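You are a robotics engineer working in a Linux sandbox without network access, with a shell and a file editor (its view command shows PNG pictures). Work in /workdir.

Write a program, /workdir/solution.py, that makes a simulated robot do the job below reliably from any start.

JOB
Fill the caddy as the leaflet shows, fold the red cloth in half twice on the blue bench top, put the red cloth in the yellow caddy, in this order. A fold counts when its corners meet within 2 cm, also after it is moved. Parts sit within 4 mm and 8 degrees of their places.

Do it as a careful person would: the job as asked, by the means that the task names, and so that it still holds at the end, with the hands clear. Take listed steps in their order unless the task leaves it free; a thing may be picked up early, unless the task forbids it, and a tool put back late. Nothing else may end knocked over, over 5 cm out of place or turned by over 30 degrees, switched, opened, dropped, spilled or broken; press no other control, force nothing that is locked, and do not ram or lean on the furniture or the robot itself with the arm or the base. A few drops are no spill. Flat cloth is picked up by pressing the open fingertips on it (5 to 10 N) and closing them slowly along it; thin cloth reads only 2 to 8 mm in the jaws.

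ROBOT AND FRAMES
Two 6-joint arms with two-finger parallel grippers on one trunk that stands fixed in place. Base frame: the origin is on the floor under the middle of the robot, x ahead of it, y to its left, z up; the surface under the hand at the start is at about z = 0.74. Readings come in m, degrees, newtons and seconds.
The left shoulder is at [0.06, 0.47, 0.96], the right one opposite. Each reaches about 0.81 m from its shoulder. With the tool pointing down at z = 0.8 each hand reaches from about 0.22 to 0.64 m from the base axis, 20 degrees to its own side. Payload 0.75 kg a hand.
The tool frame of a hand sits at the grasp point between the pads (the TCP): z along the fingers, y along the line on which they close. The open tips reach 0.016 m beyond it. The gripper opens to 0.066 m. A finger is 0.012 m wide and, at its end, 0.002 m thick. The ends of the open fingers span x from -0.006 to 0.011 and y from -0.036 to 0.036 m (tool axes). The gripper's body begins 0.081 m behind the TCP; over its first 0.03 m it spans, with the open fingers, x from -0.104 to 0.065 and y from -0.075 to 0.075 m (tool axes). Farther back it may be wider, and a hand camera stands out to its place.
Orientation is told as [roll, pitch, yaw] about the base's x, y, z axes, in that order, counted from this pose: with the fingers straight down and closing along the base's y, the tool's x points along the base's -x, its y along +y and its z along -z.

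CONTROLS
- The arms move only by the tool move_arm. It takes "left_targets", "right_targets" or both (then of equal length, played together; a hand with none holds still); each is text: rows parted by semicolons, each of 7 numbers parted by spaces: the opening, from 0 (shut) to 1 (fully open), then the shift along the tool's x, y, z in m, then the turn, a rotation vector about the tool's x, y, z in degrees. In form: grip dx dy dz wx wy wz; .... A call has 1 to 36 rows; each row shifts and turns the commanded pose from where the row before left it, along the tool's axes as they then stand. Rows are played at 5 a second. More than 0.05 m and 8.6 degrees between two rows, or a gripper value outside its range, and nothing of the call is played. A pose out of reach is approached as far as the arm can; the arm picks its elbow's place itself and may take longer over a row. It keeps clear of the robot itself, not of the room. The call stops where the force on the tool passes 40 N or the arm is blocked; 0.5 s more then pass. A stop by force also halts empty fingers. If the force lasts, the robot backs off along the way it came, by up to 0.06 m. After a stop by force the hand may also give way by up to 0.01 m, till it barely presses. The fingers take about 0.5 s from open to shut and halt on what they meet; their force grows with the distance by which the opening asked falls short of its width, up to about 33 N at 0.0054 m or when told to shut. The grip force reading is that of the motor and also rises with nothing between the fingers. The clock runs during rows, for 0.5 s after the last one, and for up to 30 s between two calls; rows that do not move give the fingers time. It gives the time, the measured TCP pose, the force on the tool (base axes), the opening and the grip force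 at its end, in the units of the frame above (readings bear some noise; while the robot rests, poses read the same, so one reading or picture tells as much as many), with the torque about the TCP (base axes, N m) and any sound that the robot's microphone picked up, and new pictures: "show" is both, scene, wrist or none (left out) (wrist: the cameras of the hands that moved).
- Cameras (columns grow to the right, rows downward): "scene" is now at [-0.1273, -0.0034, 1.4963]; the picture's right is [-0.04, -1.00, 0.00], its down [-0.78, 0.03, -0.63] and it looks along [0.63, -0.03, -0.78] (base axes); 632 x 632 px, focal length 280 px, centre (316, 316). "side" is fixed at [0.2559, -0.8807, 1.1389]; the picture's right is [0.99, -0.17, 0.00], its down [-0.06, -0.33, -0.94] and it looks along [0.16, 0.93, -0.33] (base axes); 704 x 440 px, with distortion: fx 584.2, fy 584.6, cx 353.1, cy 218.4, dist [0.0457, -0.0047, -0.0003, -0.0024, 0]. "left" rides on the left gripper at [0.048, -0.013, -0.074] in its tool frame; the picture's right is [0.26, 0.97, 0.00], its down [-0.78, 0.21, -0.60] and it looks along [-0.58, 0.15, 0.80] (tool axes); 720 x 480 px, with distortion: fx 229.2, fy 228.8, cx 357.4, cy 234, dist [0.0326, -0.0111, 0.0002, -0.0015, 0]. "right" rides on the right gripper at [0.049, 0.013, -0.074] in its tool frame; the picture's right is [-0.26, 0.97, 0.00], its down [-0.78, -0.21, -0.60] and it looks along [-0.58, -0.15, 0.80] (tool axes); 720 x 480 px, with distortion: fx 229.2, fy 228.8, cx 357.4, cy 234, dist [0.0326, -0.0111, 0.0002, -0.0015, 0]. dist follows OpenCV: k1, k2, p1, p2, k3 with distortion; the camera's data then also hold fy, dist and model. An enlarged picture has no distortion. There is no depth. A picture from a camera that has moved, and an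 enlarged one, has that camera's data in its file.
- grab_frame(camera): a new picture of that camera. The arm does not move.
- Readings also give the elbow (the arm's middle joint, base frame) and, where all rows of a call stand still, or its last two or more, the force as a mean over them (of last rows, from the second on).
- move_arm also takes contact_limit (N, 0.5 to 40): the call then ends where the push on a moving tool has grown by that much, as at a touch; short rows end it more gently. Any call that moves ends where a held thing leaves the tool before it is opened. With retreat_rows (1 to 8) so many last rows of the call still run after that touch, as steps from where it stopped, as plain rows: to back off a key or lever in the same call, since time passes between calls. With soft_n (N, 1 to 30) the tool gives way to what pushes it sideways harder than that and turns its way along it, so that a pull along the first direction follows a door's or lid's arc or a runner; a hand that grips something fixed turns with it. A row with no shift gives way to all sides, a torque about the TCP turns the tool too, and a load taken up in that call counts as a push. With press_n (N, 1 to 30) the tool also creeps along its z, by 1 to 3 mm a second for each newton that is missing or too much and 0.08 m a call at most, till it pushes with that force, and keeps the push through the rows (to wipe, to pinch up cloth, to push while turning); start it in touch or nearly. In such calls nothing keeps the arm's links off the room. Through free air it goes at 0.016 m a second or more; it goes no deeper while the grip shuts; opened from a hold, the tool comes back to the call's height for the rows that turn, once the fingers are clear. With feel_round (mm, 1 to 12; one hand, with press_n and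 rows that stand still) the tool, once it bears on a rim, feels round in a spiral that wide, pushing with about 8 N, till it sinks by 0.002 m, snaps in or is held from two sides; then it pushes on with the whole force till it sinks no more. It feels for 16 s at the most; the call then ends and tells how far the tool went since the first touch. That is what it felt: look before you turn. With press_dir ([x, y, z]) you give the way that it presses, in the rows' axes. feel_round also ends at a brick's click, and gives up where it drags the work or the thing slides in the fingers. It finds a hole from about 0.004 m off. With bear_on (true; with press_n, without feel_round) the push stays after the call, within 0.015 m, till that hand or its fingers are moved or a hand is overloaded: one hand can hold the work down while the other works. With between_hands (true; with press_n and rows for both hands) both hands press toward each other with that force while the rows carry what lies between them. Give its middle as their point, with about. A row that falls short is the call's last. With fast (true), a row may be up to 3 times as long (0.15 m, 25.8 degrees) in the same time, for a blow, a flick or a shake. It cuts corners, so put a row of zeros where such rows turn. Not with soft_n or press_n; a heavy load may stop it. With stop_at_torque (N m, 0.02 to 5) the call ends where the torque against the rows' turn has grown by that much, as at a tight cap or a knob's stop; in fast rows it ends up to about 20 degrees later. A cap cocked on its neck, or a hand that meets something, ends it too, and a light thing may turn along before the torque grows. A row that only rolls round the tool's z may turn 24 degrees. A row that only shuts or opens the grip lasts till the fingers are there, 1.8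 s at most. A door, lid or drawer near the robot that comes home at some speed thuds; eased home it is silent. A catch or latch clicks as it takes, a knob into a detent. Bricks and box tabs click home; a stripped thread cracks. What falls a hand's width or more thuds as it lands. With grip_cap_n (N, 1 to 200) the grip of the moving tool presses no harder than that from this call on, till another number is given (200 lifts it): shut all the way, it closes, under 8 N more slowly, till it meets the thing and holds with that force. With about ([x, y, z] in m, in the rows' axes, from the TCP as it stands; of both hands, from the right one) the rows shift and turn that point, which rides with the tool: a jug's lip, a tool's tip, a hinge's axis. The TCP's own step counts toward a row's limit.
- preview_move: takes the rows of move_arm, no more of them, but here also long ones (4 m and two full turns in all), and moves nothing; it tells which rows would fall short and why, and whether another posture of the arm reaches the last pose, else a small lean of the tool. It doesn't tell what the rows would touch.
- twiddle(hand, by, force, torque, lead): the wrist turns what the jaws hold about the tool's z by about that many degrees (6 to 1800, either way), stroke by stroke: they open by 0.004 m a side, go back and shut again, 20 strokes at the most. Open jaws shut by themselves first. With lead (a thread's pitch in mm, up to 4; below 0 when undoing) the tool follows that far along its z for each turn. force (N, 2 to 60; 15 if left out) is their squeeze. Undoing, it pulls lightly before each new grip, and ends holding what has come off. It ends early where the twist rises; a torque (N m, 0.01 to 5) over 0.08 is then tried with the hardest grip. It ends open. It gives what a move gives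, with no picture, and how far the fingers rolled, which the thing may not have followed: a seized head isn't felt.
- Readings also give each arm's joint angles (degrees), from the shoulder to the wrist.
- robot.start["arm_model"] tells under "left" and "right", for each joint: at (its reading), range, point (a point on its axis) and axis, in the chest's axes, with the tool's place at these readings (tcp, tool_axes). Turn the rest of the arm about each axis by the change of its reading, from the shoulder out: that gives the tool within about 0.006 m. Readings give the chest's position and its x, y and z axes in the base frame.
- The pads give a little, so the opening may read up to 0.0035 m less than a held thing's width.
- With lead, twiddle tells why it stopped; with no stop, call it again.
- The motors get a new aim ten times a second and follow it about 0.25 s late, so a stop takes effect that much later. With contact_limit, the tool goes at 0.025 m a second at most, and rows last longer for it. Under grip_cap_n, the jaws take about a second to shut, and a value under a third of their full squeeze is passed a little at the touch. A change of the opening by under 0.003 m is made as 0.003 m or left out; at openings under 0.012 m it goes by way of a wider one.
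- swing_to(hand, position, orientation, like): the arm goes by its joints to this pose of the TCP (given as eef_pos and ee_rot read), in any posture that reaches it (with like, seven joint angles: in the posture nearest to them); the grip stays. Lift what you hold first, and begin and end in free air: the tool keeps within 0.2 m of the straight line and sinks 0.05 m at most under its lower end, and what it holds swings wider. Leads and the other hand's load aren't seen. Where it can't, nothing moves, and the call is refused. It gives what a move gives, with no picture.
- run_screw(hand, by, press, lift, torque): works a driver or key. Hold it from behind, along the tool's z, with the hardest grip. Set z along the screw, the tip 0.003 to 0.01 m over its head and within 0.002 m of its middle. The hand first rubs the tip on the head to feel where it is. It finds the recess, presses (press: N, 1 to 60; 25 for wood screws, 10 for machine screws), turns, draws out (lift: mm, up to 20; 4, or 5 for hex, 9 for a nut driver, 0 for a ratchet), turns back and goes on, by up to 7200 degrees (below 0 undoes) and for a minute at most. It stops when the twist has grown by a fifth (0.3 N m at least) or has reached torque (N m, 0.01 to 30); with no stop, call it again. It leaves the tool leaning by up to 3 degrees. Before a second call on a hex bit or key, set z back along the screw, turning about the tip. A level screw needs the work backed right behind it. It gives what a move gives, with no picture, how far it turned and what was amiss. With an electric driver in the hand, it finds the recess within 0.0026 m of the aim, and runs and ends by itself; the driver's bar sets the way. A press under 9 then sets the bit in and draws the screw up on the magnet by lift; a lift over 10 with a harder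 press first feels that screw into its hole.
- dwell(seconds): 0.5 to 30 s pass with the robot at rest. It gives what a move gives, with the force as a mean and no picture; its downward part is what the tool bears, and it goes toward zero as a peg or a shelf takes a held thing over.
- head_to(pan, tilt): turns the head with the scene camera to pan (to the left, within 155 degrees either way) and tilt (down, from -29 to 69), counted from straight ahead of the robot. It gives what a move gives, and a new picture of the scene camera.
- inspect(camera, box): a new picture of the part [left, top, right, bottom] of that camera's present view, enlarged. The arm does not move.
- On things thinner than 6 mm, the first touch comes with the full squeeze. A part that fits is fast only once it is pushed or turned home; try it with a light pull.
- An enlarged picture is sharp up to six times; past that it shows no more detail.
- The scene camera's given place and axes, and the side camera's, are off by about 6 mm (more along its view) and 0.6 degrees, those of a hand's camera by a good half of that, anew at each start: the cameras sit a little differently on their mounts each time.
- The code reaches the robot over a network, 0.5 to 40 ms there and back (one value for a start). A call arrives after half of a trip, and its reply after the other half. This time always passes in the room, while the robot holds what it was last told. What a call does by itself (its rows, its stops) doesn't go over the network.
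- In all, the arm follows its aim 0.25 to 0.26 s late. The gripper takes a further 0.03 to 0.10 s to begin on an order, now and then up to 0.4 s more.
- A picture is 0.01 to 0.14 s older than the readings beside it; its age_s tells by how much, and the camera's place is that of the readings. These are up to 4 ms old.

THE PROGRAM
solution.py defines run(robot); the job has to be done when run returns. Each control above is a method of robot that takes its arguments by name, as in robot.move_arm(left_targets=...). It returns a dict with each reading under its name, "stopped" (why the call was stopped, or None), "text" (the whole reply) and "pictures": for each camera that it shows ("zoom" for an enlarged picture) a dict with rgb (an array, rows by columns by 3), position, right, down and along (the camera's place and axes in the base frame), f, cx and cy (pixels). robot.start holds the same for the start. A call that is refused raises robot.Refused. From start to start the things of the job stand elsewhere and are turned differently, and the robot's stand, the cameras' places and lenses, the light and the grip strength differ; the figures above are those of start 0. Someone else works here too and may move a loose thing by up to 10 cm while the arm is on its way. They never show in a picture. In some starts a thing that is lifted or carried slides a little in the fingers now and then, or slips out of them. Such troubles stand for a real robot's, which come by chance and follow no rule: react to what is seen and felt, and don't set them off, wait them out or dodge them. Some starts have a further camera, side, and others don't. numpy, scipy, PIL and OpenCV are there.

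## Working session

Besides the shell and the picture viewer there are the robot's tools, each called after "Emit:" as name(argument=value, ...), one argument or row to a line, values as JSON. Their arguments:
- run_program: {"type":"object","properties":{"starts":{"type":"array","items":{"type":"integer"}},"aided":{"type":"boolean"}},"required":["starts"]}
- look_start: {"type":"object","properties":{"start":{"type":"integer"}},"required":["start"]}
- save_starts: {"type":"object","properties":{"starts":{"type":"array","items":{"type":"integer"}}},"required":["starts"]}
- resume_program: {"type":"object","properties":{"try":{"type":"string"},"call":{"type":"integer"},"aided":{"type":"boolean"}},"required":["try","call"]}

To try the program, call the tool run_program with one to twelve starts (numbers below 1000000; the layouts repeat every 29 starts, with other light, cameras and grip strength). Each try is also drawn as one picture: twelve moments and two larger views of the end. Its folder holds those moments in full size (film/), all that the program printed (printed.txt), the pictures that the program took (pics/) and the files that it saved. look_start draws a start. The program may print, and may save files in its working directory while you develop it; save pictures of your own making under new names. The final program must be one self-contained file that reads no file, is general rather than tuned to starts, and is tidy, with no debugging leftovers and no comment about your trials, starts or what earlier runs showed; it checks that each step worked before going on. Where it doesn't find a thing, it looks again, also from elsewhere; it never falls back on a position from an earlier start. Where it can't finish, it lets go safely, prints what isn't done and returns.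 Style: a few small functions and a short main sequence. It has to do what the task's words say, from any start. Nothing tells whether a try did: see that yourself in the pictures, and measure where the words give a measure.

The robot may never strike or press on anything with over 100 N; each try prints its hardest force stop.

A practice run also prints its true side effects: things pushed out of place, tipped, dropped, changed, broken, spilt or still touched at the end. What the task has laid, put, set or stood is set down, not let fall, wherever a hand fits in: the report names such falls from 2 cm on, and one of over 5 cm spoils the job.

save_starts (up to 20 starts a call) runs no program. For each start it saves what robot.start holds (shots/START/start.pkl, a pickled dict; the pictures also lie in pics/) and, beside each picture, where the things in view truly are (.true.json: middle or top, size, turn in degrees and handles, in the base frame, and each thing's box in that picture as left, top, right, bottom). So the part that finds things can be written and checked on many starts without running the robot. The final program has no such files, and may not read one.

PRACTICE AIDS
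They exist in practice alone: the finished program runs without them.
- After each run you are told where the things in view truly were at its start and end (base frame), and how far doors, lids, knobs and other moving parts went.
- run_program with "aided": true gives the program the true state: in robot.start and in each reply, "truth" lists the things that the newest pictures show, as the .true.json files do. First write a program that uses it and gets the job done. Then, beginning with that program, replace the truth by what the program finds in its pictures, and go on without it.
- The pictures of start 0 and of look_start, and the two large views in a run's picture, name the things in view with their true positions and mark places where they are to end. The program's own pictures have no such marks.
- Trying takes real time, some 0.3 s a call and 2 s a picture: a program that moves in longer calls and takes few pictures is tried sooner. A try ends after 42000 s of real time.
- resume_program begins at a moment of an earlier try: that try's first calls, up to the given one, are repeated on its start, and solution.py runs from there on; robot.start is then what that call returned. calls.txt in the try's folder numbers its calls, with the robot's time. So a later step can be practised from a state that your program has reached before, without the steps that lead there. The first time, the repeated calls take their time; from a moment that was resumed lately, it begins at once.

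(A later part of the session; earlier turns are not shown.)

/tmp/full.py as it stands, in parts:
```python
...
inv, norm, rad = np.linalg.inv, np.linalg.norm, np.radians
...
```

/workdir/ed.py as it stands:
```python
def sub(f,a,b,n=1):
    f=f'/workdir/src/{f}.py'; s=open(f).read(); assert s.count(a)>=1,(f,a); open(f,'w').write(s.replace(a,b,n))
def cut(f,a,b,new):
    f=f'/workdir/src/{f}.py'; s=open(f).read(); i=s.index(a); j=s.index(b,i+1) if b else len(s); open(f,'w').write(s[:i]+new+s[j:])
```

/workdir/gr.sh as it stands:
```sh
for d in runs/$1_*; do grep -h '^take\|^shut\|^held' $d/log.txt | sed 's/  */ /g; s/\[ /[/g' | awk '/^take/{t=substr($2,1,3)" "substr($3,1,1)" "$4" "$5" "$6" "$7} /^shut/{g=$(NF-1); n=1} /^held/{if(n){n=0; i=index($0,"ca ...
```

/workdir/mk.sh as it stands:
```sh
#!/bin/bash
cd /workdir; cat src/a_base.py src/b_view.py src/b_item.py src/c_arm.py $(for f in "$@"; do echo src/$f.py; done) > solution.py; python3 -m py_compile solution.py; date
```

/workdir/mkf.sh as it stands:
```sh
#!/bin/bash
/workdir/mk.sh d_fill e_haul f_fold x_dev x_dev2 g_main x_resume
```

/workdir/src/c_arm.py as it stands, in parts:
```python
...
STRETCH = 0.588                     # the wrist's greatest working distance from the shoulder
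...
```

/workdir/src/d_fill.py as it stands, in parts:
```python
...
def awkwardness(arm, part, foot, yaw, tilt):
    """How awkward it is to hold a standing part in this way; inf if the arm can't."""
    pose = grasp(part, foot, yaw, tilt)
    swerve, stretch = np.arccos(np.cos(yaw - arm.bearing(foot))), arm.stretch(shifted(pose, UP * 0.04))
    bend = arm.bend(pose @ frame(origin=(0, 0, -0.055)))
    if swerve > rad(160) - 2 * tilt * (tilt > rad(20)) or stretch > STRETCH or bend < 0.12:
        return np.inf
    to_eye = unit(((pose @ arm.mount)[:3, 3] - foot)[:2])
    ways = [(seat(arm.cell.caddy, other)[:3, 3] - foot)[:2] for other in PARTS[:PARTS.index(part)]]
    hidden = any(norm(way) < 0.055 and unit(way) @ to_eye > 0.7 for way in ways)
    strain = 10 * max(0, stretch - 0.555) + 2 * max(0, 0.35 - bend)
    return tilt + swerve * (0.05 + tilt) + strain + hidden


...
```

Emit:
run_program(
  starts=[87,88,90,95,97,100,104,105,111,112,113,114],
  aided=true,
)

```text
start 87: the program ran to its end; ended at 262 s after 253 calls; force stops 0; side effects: none; picture: runs/096_start87/film.png
truly, at the start (base frame, m): red capped bottle middle [0.466, -0.406, 0.782], turned 95.0 degrees; green capped bottle middle [0.276, -0.023, 0.782], turned 20.0 degrees; blue capped bottle middle [0.278, -0.134, 0.782], turned -75.0 degrees; purple capped bottle middle [0.255, -0.233, 0.782], turned -173.0 degrees; small spirit bottle middle [0.432, -0.023, 0.785], turned -126.0 degrees; thermometer case middle [0.602, 0.0, 0.807], turned -98.0 degrees; black labelling marker middle [0.609, 0.048, 0.807], turned -98.0 degrees; red cloth middle [0.384, 0.258, 0.741], its own corners [[0.206, 0.435, 0.741], [0.256, 0.056, 0.742], [0.553, 0.086, 0.741],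 [0.503, 0.464, 0.741]], 100% lying open; blue bench top top [0.56, 0.105, 0.74], turned -90.0 degrees; yellow caddy top [0.455, -0.172, 0.745], turned -90.0 degrees; yellow caddy middle [0.455, -0.2, 0.757], turned -90.0 degrees; pen stand middle [0.606, 0.024, 0.755], turned -98.0 degrees
truly, at the end (base frame, m): red capped bottle middle [0.356, -0.299, 0.787], turned 114.0 degrees; green capped bottle middle [0.403, -0.3, 0.787], turned -9.0 degrees; blue capped bottle middle [0.45, -0.3, 0.787], turned -116.0 degrees; purple capped bottle middle [0.497, -0.3, 0.787], turned 156.0 degrees; small spirit bottle middle [0.534, -0.301, 0.789], turned -115.0 degrees; thermometer case middle [0.323, -0.44, 0.748], turned -63.0 degrees; black labelling marker middle [0.609, 0.048, 0.807], turned -98.0 degrees; red cloth middle [0.384, 0.258, 0.741], its own corners [[0.206, 0.435, 0.741], [0.256, 0.056, 0.742], [0.553, 0.086, 0.741], [0.503, 0.464, 0.741]], 100% lying open; blue bench top top [0.56, 0.105, 0.74], turned -90.0 degrees; yellow caddy top [0.455, -0.172, 0.745], turned -90.0 degrees; blue cool pack middle [0.31, -0.905, 0.748], turned -6.0 degrees

start 88: the program ran to its end; ended at 377 s after 367 calls; force stops 0; side effects: none; picture: runs/096_start88/film.png
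truly, at the start (base frame, m): red capped bottle middle [0.308, -0.314, 0.782], turned -110.0 degrees; green capped bottle middle [0.263, -0.097, 0.782], turned -115.0 degrees; blue capped bottle middle [0.271, -0.213, 0.782], turned -103.0 degrees; purple capped bottle middle [0.295, -0.425, 0.782], turned 11.0 degrees; small spirit bottle middle [0.258, -0.034, 0.785], turned 154.0 degrees; thermometer case middle [0.597, 0.004, 0.807], turned -104.0 degrees; black labelling marker middle [0.609, 0.05, 0.807], turned -104.0 degrees; red cloth middle [0.398, 0.266, 0.741], its own corners [[0.214, 0.437, 0.741], [0.277, 0.059, 0.742], [0.573, 0.1, 0.741], [0.51, 0.477, 0.741]], 100% lying open; blue bench top top [0.56, 0.105, 0.74], turned -90.0 degrees; yellow caddy top [0.537, -0.219, 0.745], turned -163.0 degrees; yellow caddy middle [0.51, -0.227, 0.757], turned -163.0 degrees
truly, at the end (base frame, m): red capped bottle middle [0.384, -0.162, 0.787], turned -100.0 degrees; green capped bottle middle [0.399, -0.208, 0.787], turned -135.0 degrees; blue capped bottle middle [0.414, -0.251, 0.787], turned -124.0 degrees; purple capped bottle middle [0.427, -0.296, 0.787], turned 31.0 degrees; small spirit bottle middle [0.439, -0.332, 0.789], turned 105.0 degrees; thermometer case middle [0.464, -0.356, 0.807], turned -126.0 degrees; black labelling marker middle [0.43, -0.367, 0.808], turned -154.0 degrees; red cloth middle [0.398, 0.266, 0.741], its own corners [[0.214, 0.437, 0.741], [0.277, 0.059, 0.742], [0.573, 0.1, 0.741], [0.51, 0.477, 0.741]], 100% lying open; blue bench top top [0.56, 0.105, 0.74], turned -90.0 degrees; yellow caddy top [0.537, -0.219, 0.745], turned -163.0 degrees; blue cool pack middle [0.31, -0.905, 0.748], turned -6.0 degrees

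start 90: the program ran to its end; ended at 422 s after 387 calls; force stops 0; side effects: none; picture: runs/096_start90/film.png
truly, at the start (base frame, m): red capped bottle middle [0.372, -0.017, 0.782], turned 168.0 degrees; green capped bottle middle [0.303, -0.345, 0.782], turned -119.0 degrees; blue capped bottle middle [0.289, -0.28, 0.782], turned -164.0 degrees; purple capped bottle middle [0.263, -0.203, 0.782], turned 40.0 degrees; small spirit bottle middle [0.327, -0.192, 0.785], turned 102.0 degrees; thermometer case middle [0.637, 0.043, 0.807], turned -56.0 degrees; black labelling marker middle [0.61, 0.083, 0.807], turned -56.0 degrees; red cloth middle [0.385, 0.236, 0.741], its own corners [[0.221, 0.427, 0.741], [0.241, 0.045, 0.742], [0.539, 0.051, 0.741], [0.52, 0.432, 0.741]], 100% lying open; blue bench top top [0.56, 0.105, 0.74], turned -90.0 degrees; yellow caddy top [0.55, -0.272, 0.745], turned 125.0 degrees; yellow caddy middle [0.534, -0.249, 0.757], turned 125.0 degrees
truly, at the end (base frame, m): red capped bottle middle [0.557, -0.111, 0.787], turned 107.0 degrees; green capped bottle middle [0.518, -0.137, 0.787], turned -147.0 degrees; blue capped bottle middle [0.481, -0.165, 0.787], turned 157.0 degrees; purple capped bottle middle [0.44, -0.192, 0.787], turned 29.0 degrees; small spirit bottle middle [0.41, -0.213, 0.789], turned 102.0 degrees; thermometer case middle [0.397, -0.245, 0.807], turned -95.0 degrees; black labelling marker middle [0.376, -0.216, 0.808], turned -86.0 degrees; red cloth middle [0.385, 0.236, 0.741], its own corners [[0.221, 0.427, 0.741], [0.241, 0.045, 0.742], [0.539, 0.051, 0.741], [0.52, 0.432, 0.741]], 100% lying open; blue bench top top [0.56, 0.105, 0.74], turned -90.0 degrees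; yellow caddy top [0.55, -0.272, 0.745], turned 125.0 degrees; blue cool pack middle [0.31, -0.905, 0.748], turned -6.0 degrees

start 95: the program ran to its end; ended at 359 s after 352 calls; force stops 0; side effects: none; picture: runs/096_start95/film.png
truly, at the start (base frame, m): red capped bottle middle [0.301, -0.214, 0.782], turned -134.0 degrees; green capped bottle middle [0.348, 0.022, 0.782], turned -23.0 degrees; blue capped bottle middle [0.331, -0.366, 0.782], turned 43.0 degrees; purple capped bottle middle [0.292, -0.295, 0.782], turned -166.0 degrees; small spirit bottle middle [0.321, -0.09, 0.785], turned 96.0 degrees; thermometer case middle [0.649, 0.074, 0.807], turned -92.0 degrees; black labelling marker middle [0.65, 0.122, 0.807], turned -92.0 degrees; red cloth middle [0.459, 0.298, 0.741], its own corners [[0.291, 0.485, 0.741], [0.32, 0.103, 0.742], [0.618, 0.117, 0.741], [0.589, 0.498, 0.741]], 100% lying open; blue bench top top [0.61, 0.155, 0.74], turned -90.0 degrees; yellow caddy top [0.575, -0.189, 0.745], turned -130.0 degrees; yellow caddy middle [0.557, -0.21, 0.757], turned -130.0 degrees
truly, at the end (base frame, m): red capped bottle middle [0.418, -0.222, 0.787], turned -144.0 degrees; green capped bottle middle [0.452, -0.253, 0.787], turned -53.0 degrees; blue capped bottle middle [0.489, -0.283, 0.787], turned 44.0 degrees; purple capped bottle middle [0.525, -0.314, 0.787], turned 173.0 degrees; small spirit bottle middle [0.553, -0.337, 0.789], turned 66.0 degrees; thermometer case middle [0.587, -0.344, 0.807], turned -111.0 degrees; black labelling marker middle [0.564, -0.37, 0.808], turned -161.0 degrees; red cloth middle [0.459, 0.298, 0.741], its own corners [[0.291, 0.485, 0.741], [0.32, 0.103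, 0.742], [0.618, 0.117, 0.741], [0.589, 0.498, 0.741]], 100% lying open; blue bench top top [0.61, 0.155, 0.74], turned -90.0 degrees; yellow caddy top [0.575, -0.189, 0.745], turned -130.0 degrees; blue cool pack middle [0.36, -0.855, 0.748], turned -6.0 degrees

start 97: the program ran to its end; ended at 357 s after 338 calls; force stops 0; side effects: none; picture: runs/096_start97/film.png
truly, at the start (base frame, m): red capped bottle middle [0.289, -0.432, 0.782], turned -123.0 degrees; green capped bottle middle [0.248, -0.049, 0.782], turned 91.0 degrees; blue capped bottle middle [0.25, -0.113, 0.782], turned 57.0 degrees; purple capped bottle middle [0.268, -0.302, 0.782], turned 114.0 degrees; small spirit bottle middle [0.303, -0.028, 0.785], turned 63.0 degrees; thermometer case middle [0.599, -0.004, 0.807], turned -94.0 degrees; black labelling marker middle [0.602, 0.044, 0.807], turned -94.0 degrees; red cloth middle [0.41, 0.204, 0.741], its own corners [[0.246, 0.395, 0.741], [0.266, 0.012, 0.742], [0.565, 0.019, 0.741], [0.545, 0.401, 0.741]], 100% lying open; blue bench top top [0.56, 0.105, 0.74], turned -90.0 degrees; yellow caddy top [0.455, -0.172, 0.745], turned -90.0 degrees; yellow caddy middle [0.455, -0.2, 0.757], turned -90.0 degrees; pen stand middle [0.601, 0.02, 0.755], turned -94.0 degrees; leaflet middle [0.749, 0.185, 0.873], turned -91.0 degrees
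truly, at the end (base frame, m): red capped bottle middle [0.357, -0.301, 0.787], turned -103.0 degrees; green capped bottle middle [0.403, -0.3, 0.787], turned 46.0 degrees; blue capped bottle middle [0.45, -0.3, 0.787], turned 13.0 degrees; purple capped bottle middle [0.498, -0.299, 0.787], turned 96.0 degrees; small spirit bottle middle [0.534, -0.3, 0.789], turned 64.0 degrees; thermometer case middle [0.563, -0.281, 0.808], turned -154.0 degrees; black labelling marker middle [0.564, -0.318, 0.807], turned -135.0 degrees; red cloth middle [0.41, 0.204, 0.741], its own corners [[0.246, 0.395, 0.741], [0.266, 0.012, 0.742], [0.565, 0.019, 0.741], [0.545, 0.401, 0.741]], 100% lying open; blue bench top top [0.56, 0.105, 0.74], turned -90.0 degrees; yellow caddy top [0.455, -0.172, 0.745], turned -90.0 degrees; blue cool pack middle [0.31, -0.905, 0.748], turned -6.0 degrees

start 100: the program ran to its end; ended at 380 s after 351 calls; force stops 0; side effects: none; picture: runs/096_start100/film.png
truly, at the start (base frame, m): red capped bottle middle [0.283, -0.189, 0.782], turned -89.0 degrees; green capped bottle middle [0.312, -0.008, 0.782], turned -150.0 degrees; blue capped bottle middle [0.361, -0.354, 0.782], turned -113.0 degrees; purple capped bottle middle [0.32, -0.129, 0.782], turned 176.0 degrees; small spirit bottle middle [0.489, 0.019, 0.785], turned 104.0 degrees; thermometer case middle [0.65, 0.046, 0.807], turned -92.0 degrees; black labelling marker middle [0.651, 0.094, 0.807], turned -92.0 degrees; red cloth middle [0.447, 0.284, 0.741], its own corners [[0.285, 0.476, 0.741], [0.302, 0.094, 0.742], [0.6, 0.098, 0.741], [0.583, 0.479, 0.741]], 100% lying open; blue bench top top [0.61, 0.155, 0.74], turned -90.0 degrees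; yellow caddy top [0.505, -0.122, 0.745], turned -90.0 degrees; yellow caddy middle [0.505, -0.15, 0.757], turned -90.0 degrees
truly, at the end (base frame, m): red capped bottle middle [0.406, -0.25, 0.787], turned -112.0 degrees; green capped bottle middle [0.452, -0.251, 0.787], turned 178.0 degrees; blue capped bottle middle [0.5, -0.25, 0.787], turned -102.0 degrees; purple capped bottle middle [0.546, -0.25, 0.787], turned 147.0 degrees; small spirit bottle middle [0.584, -0.251, 0.789], turned 112.0 degrees; thermometer case middle [0.615, -0.233, 0.807], turned -155.0 degrees; black labelling marker middle [0.613, -0.269, 0.808], turned -139.0 degrees; red cloth middle [0.447, 0.284, 0.741], its own corners [[0.285, 0.476, 0.741], [0.302, 0.094, 0.742], [0.6, 0.098, 0.741], [0.583, 0.479, 0.741]], 100% lying open; blue bench top top [0.61, 0.155, 0.74], turned -90.0 degrees; yellow caddy top [0.505, -0.122, 0.745], turned -90.0 degrees; blue cool pack middle [0.36, -0.855, 0.748], turned -6.0 degrees

start 104: the program ran to its end; ended at 395 s after 370 calls; force stops 0; side effects: none; picture: runs/096_start104/film.png
truly, at the start (base frame, m): red capped bottle middle [0.284, -0.278, 0.782], turned 172.0 degrees; green capped bottle middle [0.231, 0.011, 0.782], turned -156.0 degrees; blue capped bottle middle [0.329, -0.41, 0.782], turned 44.0 degrees; purple capped bottle middle [0.265, -0.171, 0.782], turned 130.0 degrees; small spirit bottle middle [0.48, -0.023, 0.785], turned 166.0 degrees; thermometer case middle [0.608, 0.017, 0.807], turned -90.0 degrees; black labelling marker middle [0.608, 0.065, 0.807], turned -90.0 degrees; red cloth middle [0.415, 0.232, 0.741], its own corners [[0.245, 0.417, 0.741], [0.277, 0.036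, 0.742], [0.576, 0.052, 0.741], [0.544, 0.433, 0.741]], 100% lying open; blue bench top top [0.56, 0.105, 0.74], turned -90.0 degrees; yellow caddy top [0.455, -0.172, 0.745], turned -90.0 degrees; yellow caddy middle [0.455, -0.2, 0.757], turned -90.0 degrees; pen stand middle [0.608, 0.041, 0.755], turned -90.0 degrees
truly, at the end (base frame, m): red capped bottle middle [0.355, -0.3, 0.787], turned 163.0 degrees; green capped bottle middle [0.402, -0.301, 0.787], turned 165.0 degrees; blue capped bottle middle [0.45, -0.3, 0.787], turned 54.0 degrees; purple capped bottle middle [0.497, -0.3, 0.787], turned 97.0 degrees; small spirit bottle middle [0.534, -0.301, 0.789], turned -173.0 degrees; thermometer case middle [0.564, -0.283, 0.807], turned -172.0 degrees; black labelling marker middle [0.564, -0.317, 0.808], turned -139.0 degrees; red cloth middle [0.415, 0.232, 0.741], its own corners [[0.245, 0.417, 0.741], [0.277, 0.036, 0.742], [0.576, 0.052, 0.741], [0.544, 0.433, 0.741]], 100% lying open; blue bench top top [0.56, 0.105, 0.74], turned -90.0 degrees; yellow caddy top [0.455, -0.172, 0.745], turned -90.0 degrees; blue cool pack middle [0.31, -0.905, 0.748], turned -6.0 degrees

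start 105: the program ran to its end; ended at 363 s after 351 calls; force stops 0; side effects: none; picture: runs/096_start105/film.png
truly, at the start (base frame, m): red capped bottle middle [0.262, -0.442, 0.782], turned -156.0 degrees; green capped bottle middle [0.267, -0.274, 0.782], turned 77.0 degrees; blue capped bottle middle [0.276, -0.057, 0.782], turned 17.0 degrees; purple capped bottle middle [0.418, -0.019, 0.782], turned -122.0 degrees; small spirit bottle middle [0.265, -0.355, 0.785], turned -49.0 degrees; thermometer case middle [0.607, 0.036, 0.807], turned -89.0 degrees; black labelling marker middle [0.605, 0.084, 0.807], turned -89.0 degrees; red cloth middle [0.407, 0.264, 0.741], its own corners [[0.26, 0.468, 0.741], [0.247, 0.086, 0.742], [0.545, 0.067, 0.741], [0.558, 0.448, 0.741]], 100% lying open; blue bench top top [0.56, 0.105, 0.74], turned -90.0 degrees; yellow caddy top [0.531, -0.277, 0.745], turned 139.0 degrees; yellow caddy middle [0.51, -0.259, 0.757], turned 139.0 degrees; pen stand middle [0.606, 0.06, 0.755], turned -89.0 degrees
truly, at the end (base frame, m): red capped bottle middle [0.499, -0.118, 0.787], turned -157.0 degrees; green capped bottle middle [0.468, -0.154, 0.787], turned 47.0 degrees; blue capped bottle middle [0.437, -0.191, 0.787], turned -33.0 degrees; purple capped bottle middle [0.407, -0.226, 0.787], turned -132.0 degrees; small spirit bottle middle [0.382, -0.253, 0.789], turned -39.0 degrees; thermometer case middle [0.377, -0.288, 0.807], turned -128.0 degrees; black labelling marker middle [0.35, -0.266, 0.807], turned -128.0 degrees; red cloth middle [0.407, 0.264, 0.741], its own corners [[0.26, 0.468, 0.741], [0.247, 0.086, 0.742], [0.545, 0.067, 0.741], [0.558, 0.448, 0.741]], 100%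 lying open; blue bench top top [0.56, 0.105, 0.74], turned -90.0 degrees; yellow caddy top [0.531, -0.277, 0.745], turned 139.0 degrees; blue cool pack middle [0.31, -0.905, 0.748], turned -6.0 degrees

start 111: the program ran to its end; ended at 423 s after 377 calls; force stops 0; side effects: none; picture: runs/096_start111/film.png
truly, at the start (base frame, m): red capped bottle middle [0.28, -0.271, 0.782], turned 38.0 degrees; green capped bottle middle [0.263, -0.107, 0.782], turned -157.0 degrees; blue capped bottle middle [0.361, -0.404, 0.782], turned 89.0 degrees; purple capped bottle middle [0.434, -0.023, 0.782], turned 118.0 degrees; small spirit bottle middle [0.528, -0.03, 0.785], turned 12.0 degrees; thermometer case middle [0.597, 0.017, 0.807], turned -102.0 degrees; black labelling marker middle [0.607, 0.064, 0.807], turned -102.0 degrees; red cloth middle [0.386, 0.219, 0.741], its own corners [[0.214, 0.403, 0.741], [0.25, 0.022, 0.742], [0.548, 0.041, 0.741], [0.513, 0.421, 0.741]], 100% lying open; blue bench top top [0.56, 0.105, 0.74], turned -90.0 degrees; yellow caddy top [0.51, -0.223, 0.745], turned 166.0 degrees; yellow caddy middle [0.483, -0.216, 0.757], turned 166.0 degrees; pen stand middle [0.602, 0.04, 0.755], turned -102.0 degrees
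truly, at the end (base frame, m): red capped bottle middle [0.41, -0.095, 0.787], turned 38.0 degrees; green capped bottle middle [0.399, -0.141, 0.787], turned -177.0 degrees; blue capped bottle middle [0.388, -0.186, 0.787], turned 119.0 degrees; purple capped bottle middle [0.376, -0.232, 0.787], turned 108.0 degrees; small spirit bottle middle [0.365, -0.266, 0.789], turned 20.0 degrees; thermometer case middle [0.375, -0.301, 0.807], turned -114.0 degrees; black labelling marker middle [0.341, -0.293, 0.807], turned -141.0 degrees; red cloth middle [0.386, 0.219, 0.741], its own corners [[0.214, 0.403, 0.741], [0.25, 0.022, 0.742], [0.548, 0.041, 0.741], [0.513, 0.421, 0.741]], 100% lying open; blue bench top top [0.56, 0.105, 0.74], turned -90.0 degrees; yellow caddy top [0.51, -0.223, 0.745], turned 166.0 degrees; blue cool pack middle [0.31, -0.905, 0.748], turned -6.0 degrees

start 112: the program ran to its end; ended at 293 s after 282 calls; force stops 0; side effects: none; picture: runs/096_start112/film.png
truly, at the start (base frame, m): red capped bottle middle [0.274, -0.332, 0.782], turned -130.0 degrees; green capped bottle middle [0.273, -0.052, 0.782], turned -88.0 degrees; blue capped bottle middle [0.34, -0.419, 0.782], turned 169.0 degrees; purple capped bottle middle [0.272, -0.188, 0.782], turned 21.0 degrees; small spirit bottle middle [0.237, -0.244, 0.785], turned 54.0 degrees; thermometer case middle [0.599, -0.02, 0.807], turned -84.0 degrees; black labelling marker middle [0.595, 0.028, 0.807], turned -84.0 degrees; red cloth middle [0.403, 0.221, 0.741], its own corners [[0.24, 0.412, 0.741], [0.259, 0.03, 0.742], [0.557, 0.036, 0.741], [0.538, 0.417, 0.741]], 100% lying open; blue bench top top [0.56, 0.105, 0.74], turned -90.0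 degrees; yellow caddy top [0.455, -0.172, 0.745], turned -90.0 degrees; yellow caddy middle [0.455, -0.2, 0.757], turned -90.0 degrees; pen stand middle [0.597, 0.004, 0.755], turned -84.0 degrees
truly, at the end (base frame, m): red capped bottle middle [0.357, -0.3, 0.787], turned -130.0 degrees; green capped bottle middle [0.403, -0.3, 0.787], turned -118.0 degrees; blue capped bottle middle [0.45, -0.3, 0.787], turned 179.0 degrees; purple capped bottle middle [0.496, -0.299, 0.787], turned -8.0 degrees; small spirit bottle middle [0.535, -0.299, 0.789], turned -23.0 degrees; thermometer case middle [0.31, -0.481, 0.748], turned -167.0 degrees; black labelling marker middle [0.594, 0.027, 0.807], turned -85.0 degrees; red cloth middle [0.403, 0.221, 0.741], its own corners [[0.24, 0.412, 0.741], [0.259, 0.03, 0.742], [0.557, 0.036, 0.741], [0.538, 0.417, 0.741]], 100% lying open; blue bench top top [0.56, 0.105, 0.74], turned -90.0 degrees; yellow caddy top [0.455, -0.172, 0.745], turned -90.0 degrees; blue cool pack middle [0.31, -0.905, 0.748], turned -6.0 degrees

start 113: the program ran to its end; ended at 485 s after 353 calls; force stops 0; side effects: none; picture: runs/096_start113/film.png
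truly, at the start (base frame, m): red capped bottle middle [0.277, -0.309, 0.782], turned 68.0 degrees; green capped bottle middle [0.304, -0.063, 0.782], turned 6.0 degrees; blue capped bottle middle [0.363, -0.399, 0.782], turned 19.0 degrees; purple capped bottle middle [0.257, -0.128, 0.782], turned -161.0 degrees; small spirit bottle middle [0.481, -0.031, 0.785], turned 89.0 degrees; thermometer case middle [0.607, -0.024, 0.807], turned -87.0 degrees; black labelling marker middle [0.605, 0.024, 0.807], turned -87.0 degrees; red cloth middle [0.414, 0.266, 0.741], its own corners [[0.259, 0.464, 0.741], [0.261, 0.082, 0.742], [0.56, 0.074, 0.741], [0.558, 0.456, 0.741]], 100% lying open; blue bench top top [0.56, 0.105, 0.74], turned -90.0 degrees; yellow caddy top [0.445, -0.22, 0.745], turned 0.0 degrees; yellow caddy middle [0.473, -0.22, 0.757], turned 0.0 degrees; pen stand middle [0.606, 0.0, 0.755], turned -87.0 degrees
truly, at the end (base frame, m): red capped bottle middle [0.572, -0.319, 0.787], turned 54.0 degrees; green capped bottle middle [0.573, -0.272, 0.787], turned -35.0 degrees; blue capped bottle middle [0.574, -0.224, 0.787], turned 39.0 degrees; purple capped bottle middle [0.573, -0.177, 0.787], turned 173.0 degrees; small spirit bottle middle [0.574, -0.14, 0.789], turned 69.0 degrees; thermometer case middle [0.556, -0.111, 0.807], turned -78.0 degrees; black labelling marker middle [0.592, -0.11, 0.807], turned -128.0 degrees; red cloth middle [0.414, 0.266, 0.741], its own corners [[0.259, 0.464, 0.741], [0.261, 0.082, 0.742], [0.56, 0.074, 0.741], [0.558, 0.456, 0.741]], 100% lying open; blue bench top top [0.56, 0.105, 0.74], turned -90.0 degrees; yellow caddy top [0.445, -0.219, 0.745], turned 0.0 degrees; blue cool pack middle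 [0.31, -0.905, 0.748], turned -6.0 degrees

start 114: the program ran to its end; ended at 390 s after 367 calls; force stops 0; side effects: none; picture: runs/096_start114/film.png
truly, at the start (base frame, m): red capped bottle middle [0.286, -0.228, 0.782], turned -8.0 degrees; green capped bottle middle [0.275, -0.078, 0.782], turned -94.0 degrees; blue capped bottle middle [0.281, -0.354, 0.782], turned 61.0 degrees; purple capped bottle middle [0.536, -0.022, 0.782], turned -164.0 degrees; small spirit bottle middle [0.361, -0.014, 0.785], turned -85.0 degrees; thermometer case middle [0.612, 0.018, 0.807], turned -93.0 degrees; black labelling marker middle [0.615, 0.066, 0.807], turned -93.0 degrees; red cloth middle [0.413, 0.227, 0.741], its own corners [[0.25, 0.419, 0.741], [0.268, 0.037, 0.742], [0.566, 0.041, 0.741], [0.549, 0.423, 0.741]], 100% lying open; blue bench top top [0.56, 0.105, 0.74], turned -90.0 degrees; yellow caddy top [0.515, -0.244, 0.745], turned 166.0 degrees; yellow caddy middle [0.488, -0.237, 0.757], turned 166.0 degrees; pen stand middle [0.613, 0.042, 0.755], turned -93.0 degrees
truly, at the end (base frame, m): red capped bottle middle [0.417, -0.116, 0.787], turned -17.0 degrees; green capped bottle middle [0.403, -0.161, 0.787], turned -113.0 degrees; blue capped bottle middle [0.392, -0.207, 0.787], turned 71.0 degrees; purple capped bottle middle [0.38, -0.253, 0.787], turned -178.0 degrees; small spirit bottle middle [0.372, -0.289, 0.789], turned -116.0 degrees; thermometer case middle [0.381, -0.323, 0.807], turned -157.0 degrees; black labelling marker middle [0.348, -0.313, 0.808], turned -133.0 degrees; red cloth middle [0.413, 0.227, 0.741], its own corners [[0.25, 0.419, 0.741], [0.268, 0.037, 0.742], [0.566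, 0.041, 0.741], [0.549, 0.423, 0.741]], 100% lying open; blue bench top top [0.56, 0.105, 0.74], turned -90.0 degrees; yellow caddy top [0.515, -0.244, 0.745], turned 166.0 degrees; blue cool pack middle [0.31, -0.905, 0.748], turned -6.0 degrees
```

```bash
cd /workdir; python3 sm.py 096; bash gr.sh 096 | awk '{gsub(/[][]/," "); k=$1$2; n[k]++; for(i=0;i<3;i++){s[k,i]+=$(NF-2+i); q[k,i]+=$(NF-2+i)^2}} END{for(k in n){printf "%s n=%d",k,n[k]; for(i=0;i<3;i++) printf "  %.1f±%.1f",s[k,i]/n[k],sqrt(q[k,i]/n[k]-(s[k,i]/n[k])^2); print ""}}'
```

```text
87 L0 ~th5 Stopped, because the thermometer isn't seen standing anywhere
88 L1 ~th4 ~ma1 FILL@373 Stopped, because END
90 L3 %sp- %sp- ~th1 ~ma0 FILL@419 Stopped, because END
95 L8 ~th1 ~ma1 FILL@356 Stopped, because END
97 L10 ~th3 ~ma0 FILL@355 Stopped, because END
100 L13 ~th1 %th- ~ma3 %ma+ FILL@378 Stopped, because END
104 L17 %sp- ~th0 ~ma1 FILL@392 Stopped, because END
105 L18 %re+ ~th1 ~ma1 FILL@360 Stopped, because END
111 L24 %sp- %sp- ~th1 ~ma1 FILL@421 Stopped, because END
112 L25 ~th11 Stopped, because the thermometer isn't seen standing anywhere
113 L26 %pu+ %bl+ {142.9 stopped in row 5 (right hand): the} <ped in row 5 (right hand): the held thing left> %gr+ %re+ ~th1 %th- %th+ ~ma1 %ma+ FILL@482 Stopped, because END
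114 L27 %gr+ {237.6 stopped in row 5 (left hand): the } <ped in row 5 (left hand): the held thing left > ~th1 ~ma2 FILL@388 Stopped, because END
marl n=10  1.8±0.6  -0.1±0.5  -1.1±0.6
redr n=12  0.9±0.7  -0.3±0.1  -1.9±0.6
spir n=12  1.6±1.4  -0.2±0.1  -1.7±1.1
thel n=6  2.1±1.0  -0.2±0.5  -0.6±0.9
marr n=10  0.8±1.9  0.2±0.2  -2.1±2.0
grer n=12  1.7±1.6  -0.2±0.2  -2.2±1.3
ther n=16  0.9±1.2  0.2±0.2  0.2±1.3
blur n=12  0.8±0.6  -0.3±0.2  -2.2±0.9
purr n=12  1.7±2.0  -0.2±0.1  -2.2±1.3
```

```bash
cd /workdir; for s in 87 112 88; do sed -n '/loc thermometer/,/^stood/p' runs/096_start$s/log.txt | sed '/^stood/q' | sed 's/array//; s/  */ /g' | cut -c1-170 | grep -v '^take\|^loc'; done; grep -h '^plan' runs/096_*/log.txt | grep '0.74\]' | sed 's/  */ /g' | tr '\n' ';' | sed 's/plan //g; s/ 0.74\]//g; s/[][]//g'
```

```text
plan right [ 0.28 -0.44 0.74] [48. 40. 10.]
shut r t 220.8 [0.609 0.003 0.861] [ 1.9 -0.3 -0.3 -0.2 -0. -0.1] F [-6.2, -5.5, 3.6] gap 0.0146 23.1
held 1 0.89 0.82 [ 2.8 2.1 -0.1 0.9 -0.5 -0. ] [ 0.9 1. -1. -0.3 1.3 0. ] foot [85.4 1.3 76.8] cap [ 2.1 0.3 -0.9]
held 2 0.86 0.79 [-0.1 -0.1 0. -0. 0.1 -0. ] [-2.9 -1.8 -1. -1.6 2.6 0.1] foot [85.5 1.4 76.7] cap [ 2. 0.3 -0.9]
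TEXT 233.9 right hand out of reach, approached as far as the arm can: row 1 (row 1: the arm would meet the robot's body; short by 0.011 m and 2.0 degrees)
 low [ 2.3 4.1 31. ] 0.002 1.4 [-1.9, -0.8, 8.9]
 low [ 2.3 3.3 30.6] 0.002 3.8 [-2.9, 0.5, 9.6]
TEXT 236.6 right hand out of reach, approached as far as the arm can: row 1 (row 1: the arm would meet the robot's body; short by 0.003 m and 1.0 degrees)
 low [ 2.1 2.3 30.2] 0.002 5.8 [-0.8, 0.7, 8.3]
stood thermometer (([ 4.4, 22.1, -7.5]), -138, 5)
plan right [ 0.3 -0.46 0.74] [40. 40. 0.]
shut r t 241.2 [ 0.599 -0.028 0.862] [-0.8 0.6 0.4 0.3 -0.1 -0.3] F [0.8, 1.1, 2.8] gap 0.0146 22.3
held 1 0.89 0.9 [-0.8 1.2 -0.6 -0.3 -0.2 -0. ] [-1. 1.1 -0.6 -0.4 -0.1 -0. ] foot [75. -0.7 88.5] cap [1.3 0.3 1.5]
held 0 0.9 0.54 [ 0.1 0.1 -0.1 0. -0. 0. ] [25.8 20.3 -3.8 6.9 -8.9 0. ] foot [74.9 -0.7 88.6] cap [1.3 0.3 1.6]
TEXT 254.3 right hand out of reach, approached as far as the arm can: row 1 (row 1: the arm can't take that pose from this posture; short by 0.005 m and 0.0 degrees)
 low [-1.6 2.7 35.7] 0.002 0.0 [1.0, 3.1, 2.1]
 low [-2.7 4.6 33. ] 0.002 0.0 [0.9, -1.2, 1.0]
 low [-2.9 8.3 32.9] 0.002 1.8 [1.0, 2.4, -0.4]
TEXT 258.1 right hand out of reach, approached as far as the arm can: row 1 (row 1: the arm can't take that pose from this posture; short by 0.008 m and 3.0 degrees)
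 low [-3.2 10.4 33. ] 0.002 3.5 [0.0, -4.3, 0.3]
TEXT 259.0 right hand out of reach, approached as far as the arm can: row 1 (row 1: joint 6 at its end (1 is at the shoulder); short by 0.005 m and 2.0 degrees)
 low [-7.7 18.5 30.3] 0.002 2.0 [1.7, -1.1, 0.4]
TEXT 259.7 right hand out of reach, approached as far as the arm can: row 1 (row 1: the arm can't take that pose from this posture; short by 0.019 m and 5.0 degrees)
 low [-9.6 17.3 29.3] 0.002 1.2 [1.9, 2.0, 0.7]
 low [-64.5 87.5 24.6] 0.002 0.0 [0.9, 1.1, 4.0]
 low [-13.8 39. 25.3] 0.002 8.4 [2.3, -1.2, 1.0]
stood thermometer (([ 4.6, -27.1, -1.5]), -143, 11)
plan right [ 0.28 -0.42 0.74] [44. 40. 10.]
shut r t 232.2 [0.596 0.003 0.859] [ 0.4 0.8 -1.4 -0.1 -0.2 -0. ] F [-14.1, -13.4, 0.5] gap 0.0146 21.7
held 1 0.86 0.83 [ 2.5 1.6 -0.8 0.1 -0.8 -0. ] [ 1.4 1. -1.4 -0.6 0.3 -0. ] foot [79.7 -0.2 82. ] cap [ 1.4 0.2 -0.8]
held 0 0.89 0.89 [ 0.2 0.1 0.1 0.1 -0.2 -0. ] [-2. -1.3 -1.1 -1.4 2.2 0. ] foot [79.5 -0.3 82.1] cap [ 1.5 0.2 -1.1]
TEXT 245.2 right hand out of reach, approached as far as the arm can: row 1 (row 1: the arm can't take that pose from this posture; short by 0.005 m and 1.0 degrees)
 low [-5. 7.8 43.6] 0.002 0.0 [-0.1, 3.3, 1.8]
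 low [-6.5 15.5 42.9] 0.002 1.4 [-0.7, 3.4, 1.2]
 low [-20.1 -30.2 30.4] 0.002 0.0 [2.1, -2.5, -1.2]
TEXT 248.7 right hand out of reach, approached as far as the arm can: row 1 (row 1: the arm would meet the robot's body; short by 0.013 m and 4.0 degrees)
 low [-33.3 -21.8 25. ] 0.002 0.0 [-0.9, 4.5, 4.2]
TEXT 249.4 right hand out of reach, approached as far as the arm can: row 1 (row 1: the arm would meet the robot's body; short by 0.024 m and 8.0 degrees)
 low [-35.7 -19.3 24.2] 0.002 0.0 [-2.1, -0.1, 0.2]
 low [-12.2 -42.5 33. ] 0.002 1.4 [2.5, -2.6, 0.7]
TEXT 251.2 right hand out of reach, approached as far as the arm can: row 1 (row 1: the arm would meet the robot's body; short by 0.008 m and 2.0 degrees)
 low [-29.2 -36.5 24.3] 0.002 0.0 [0.6, 1.4, 0.2]
 low [ -2.9 -59.4 35.7] 0.002 9.3 [1.7, 0.7, 0.5]
stood thermometer (([ -0.9, 57.9, -13.5]), -124, 4)
left  0.34 -0.02  28. 320. 300.;left  0.42 -0.08  36. 320. 300.;left  0.4 -0.06  28. 330. 300.;right  0.28 -0.44 48. 40. 10.;left  0.36 -0.04  36. 320. 300.;right  0.3 -0.46 40. 40. 0.;right  0.38 -0.04 38. 40. 50.;left  0.4 -0.06  40. 320. 300.;left  0.34 -0.16  46. 320. 290.;left  0.34 -0.16  46. 320. 290.;left  0.38 -0.04  38. 320. 300.;right  0.28 -0.44 48. 40. 10.;right  0.28 -0.42 44. 40. 10.;left  0.42 -0.08  36. 320. 300.;left  0.42 -0.08  42. 320. 300.;left  0.4 -0.06  28. 320. 300.;left  0.42 -0.08  40. 330. 300.;left  0.42 -0.08  34. 330. 300.;right  0.28 -0.42 44. 40. 10.;
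```

```bash
cd /workdir; python3 - <<'E'
from ed import *
sub('d_fill',"""    if swerve > rad(160) - 2 * tilt * (tilt > rad(20)) or stretch > STRETCH or bend < 0.12:""",
"""    if swerve > rad(160) - 2 * tilt * (tilt > rad(20)) or not 0.2 + 0.25 * np.sin(tilt) < stretch <= STRETCH or bend < 0.12:""")
E
./mkf.sh
```

```text
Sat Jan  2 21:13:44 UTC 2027
```

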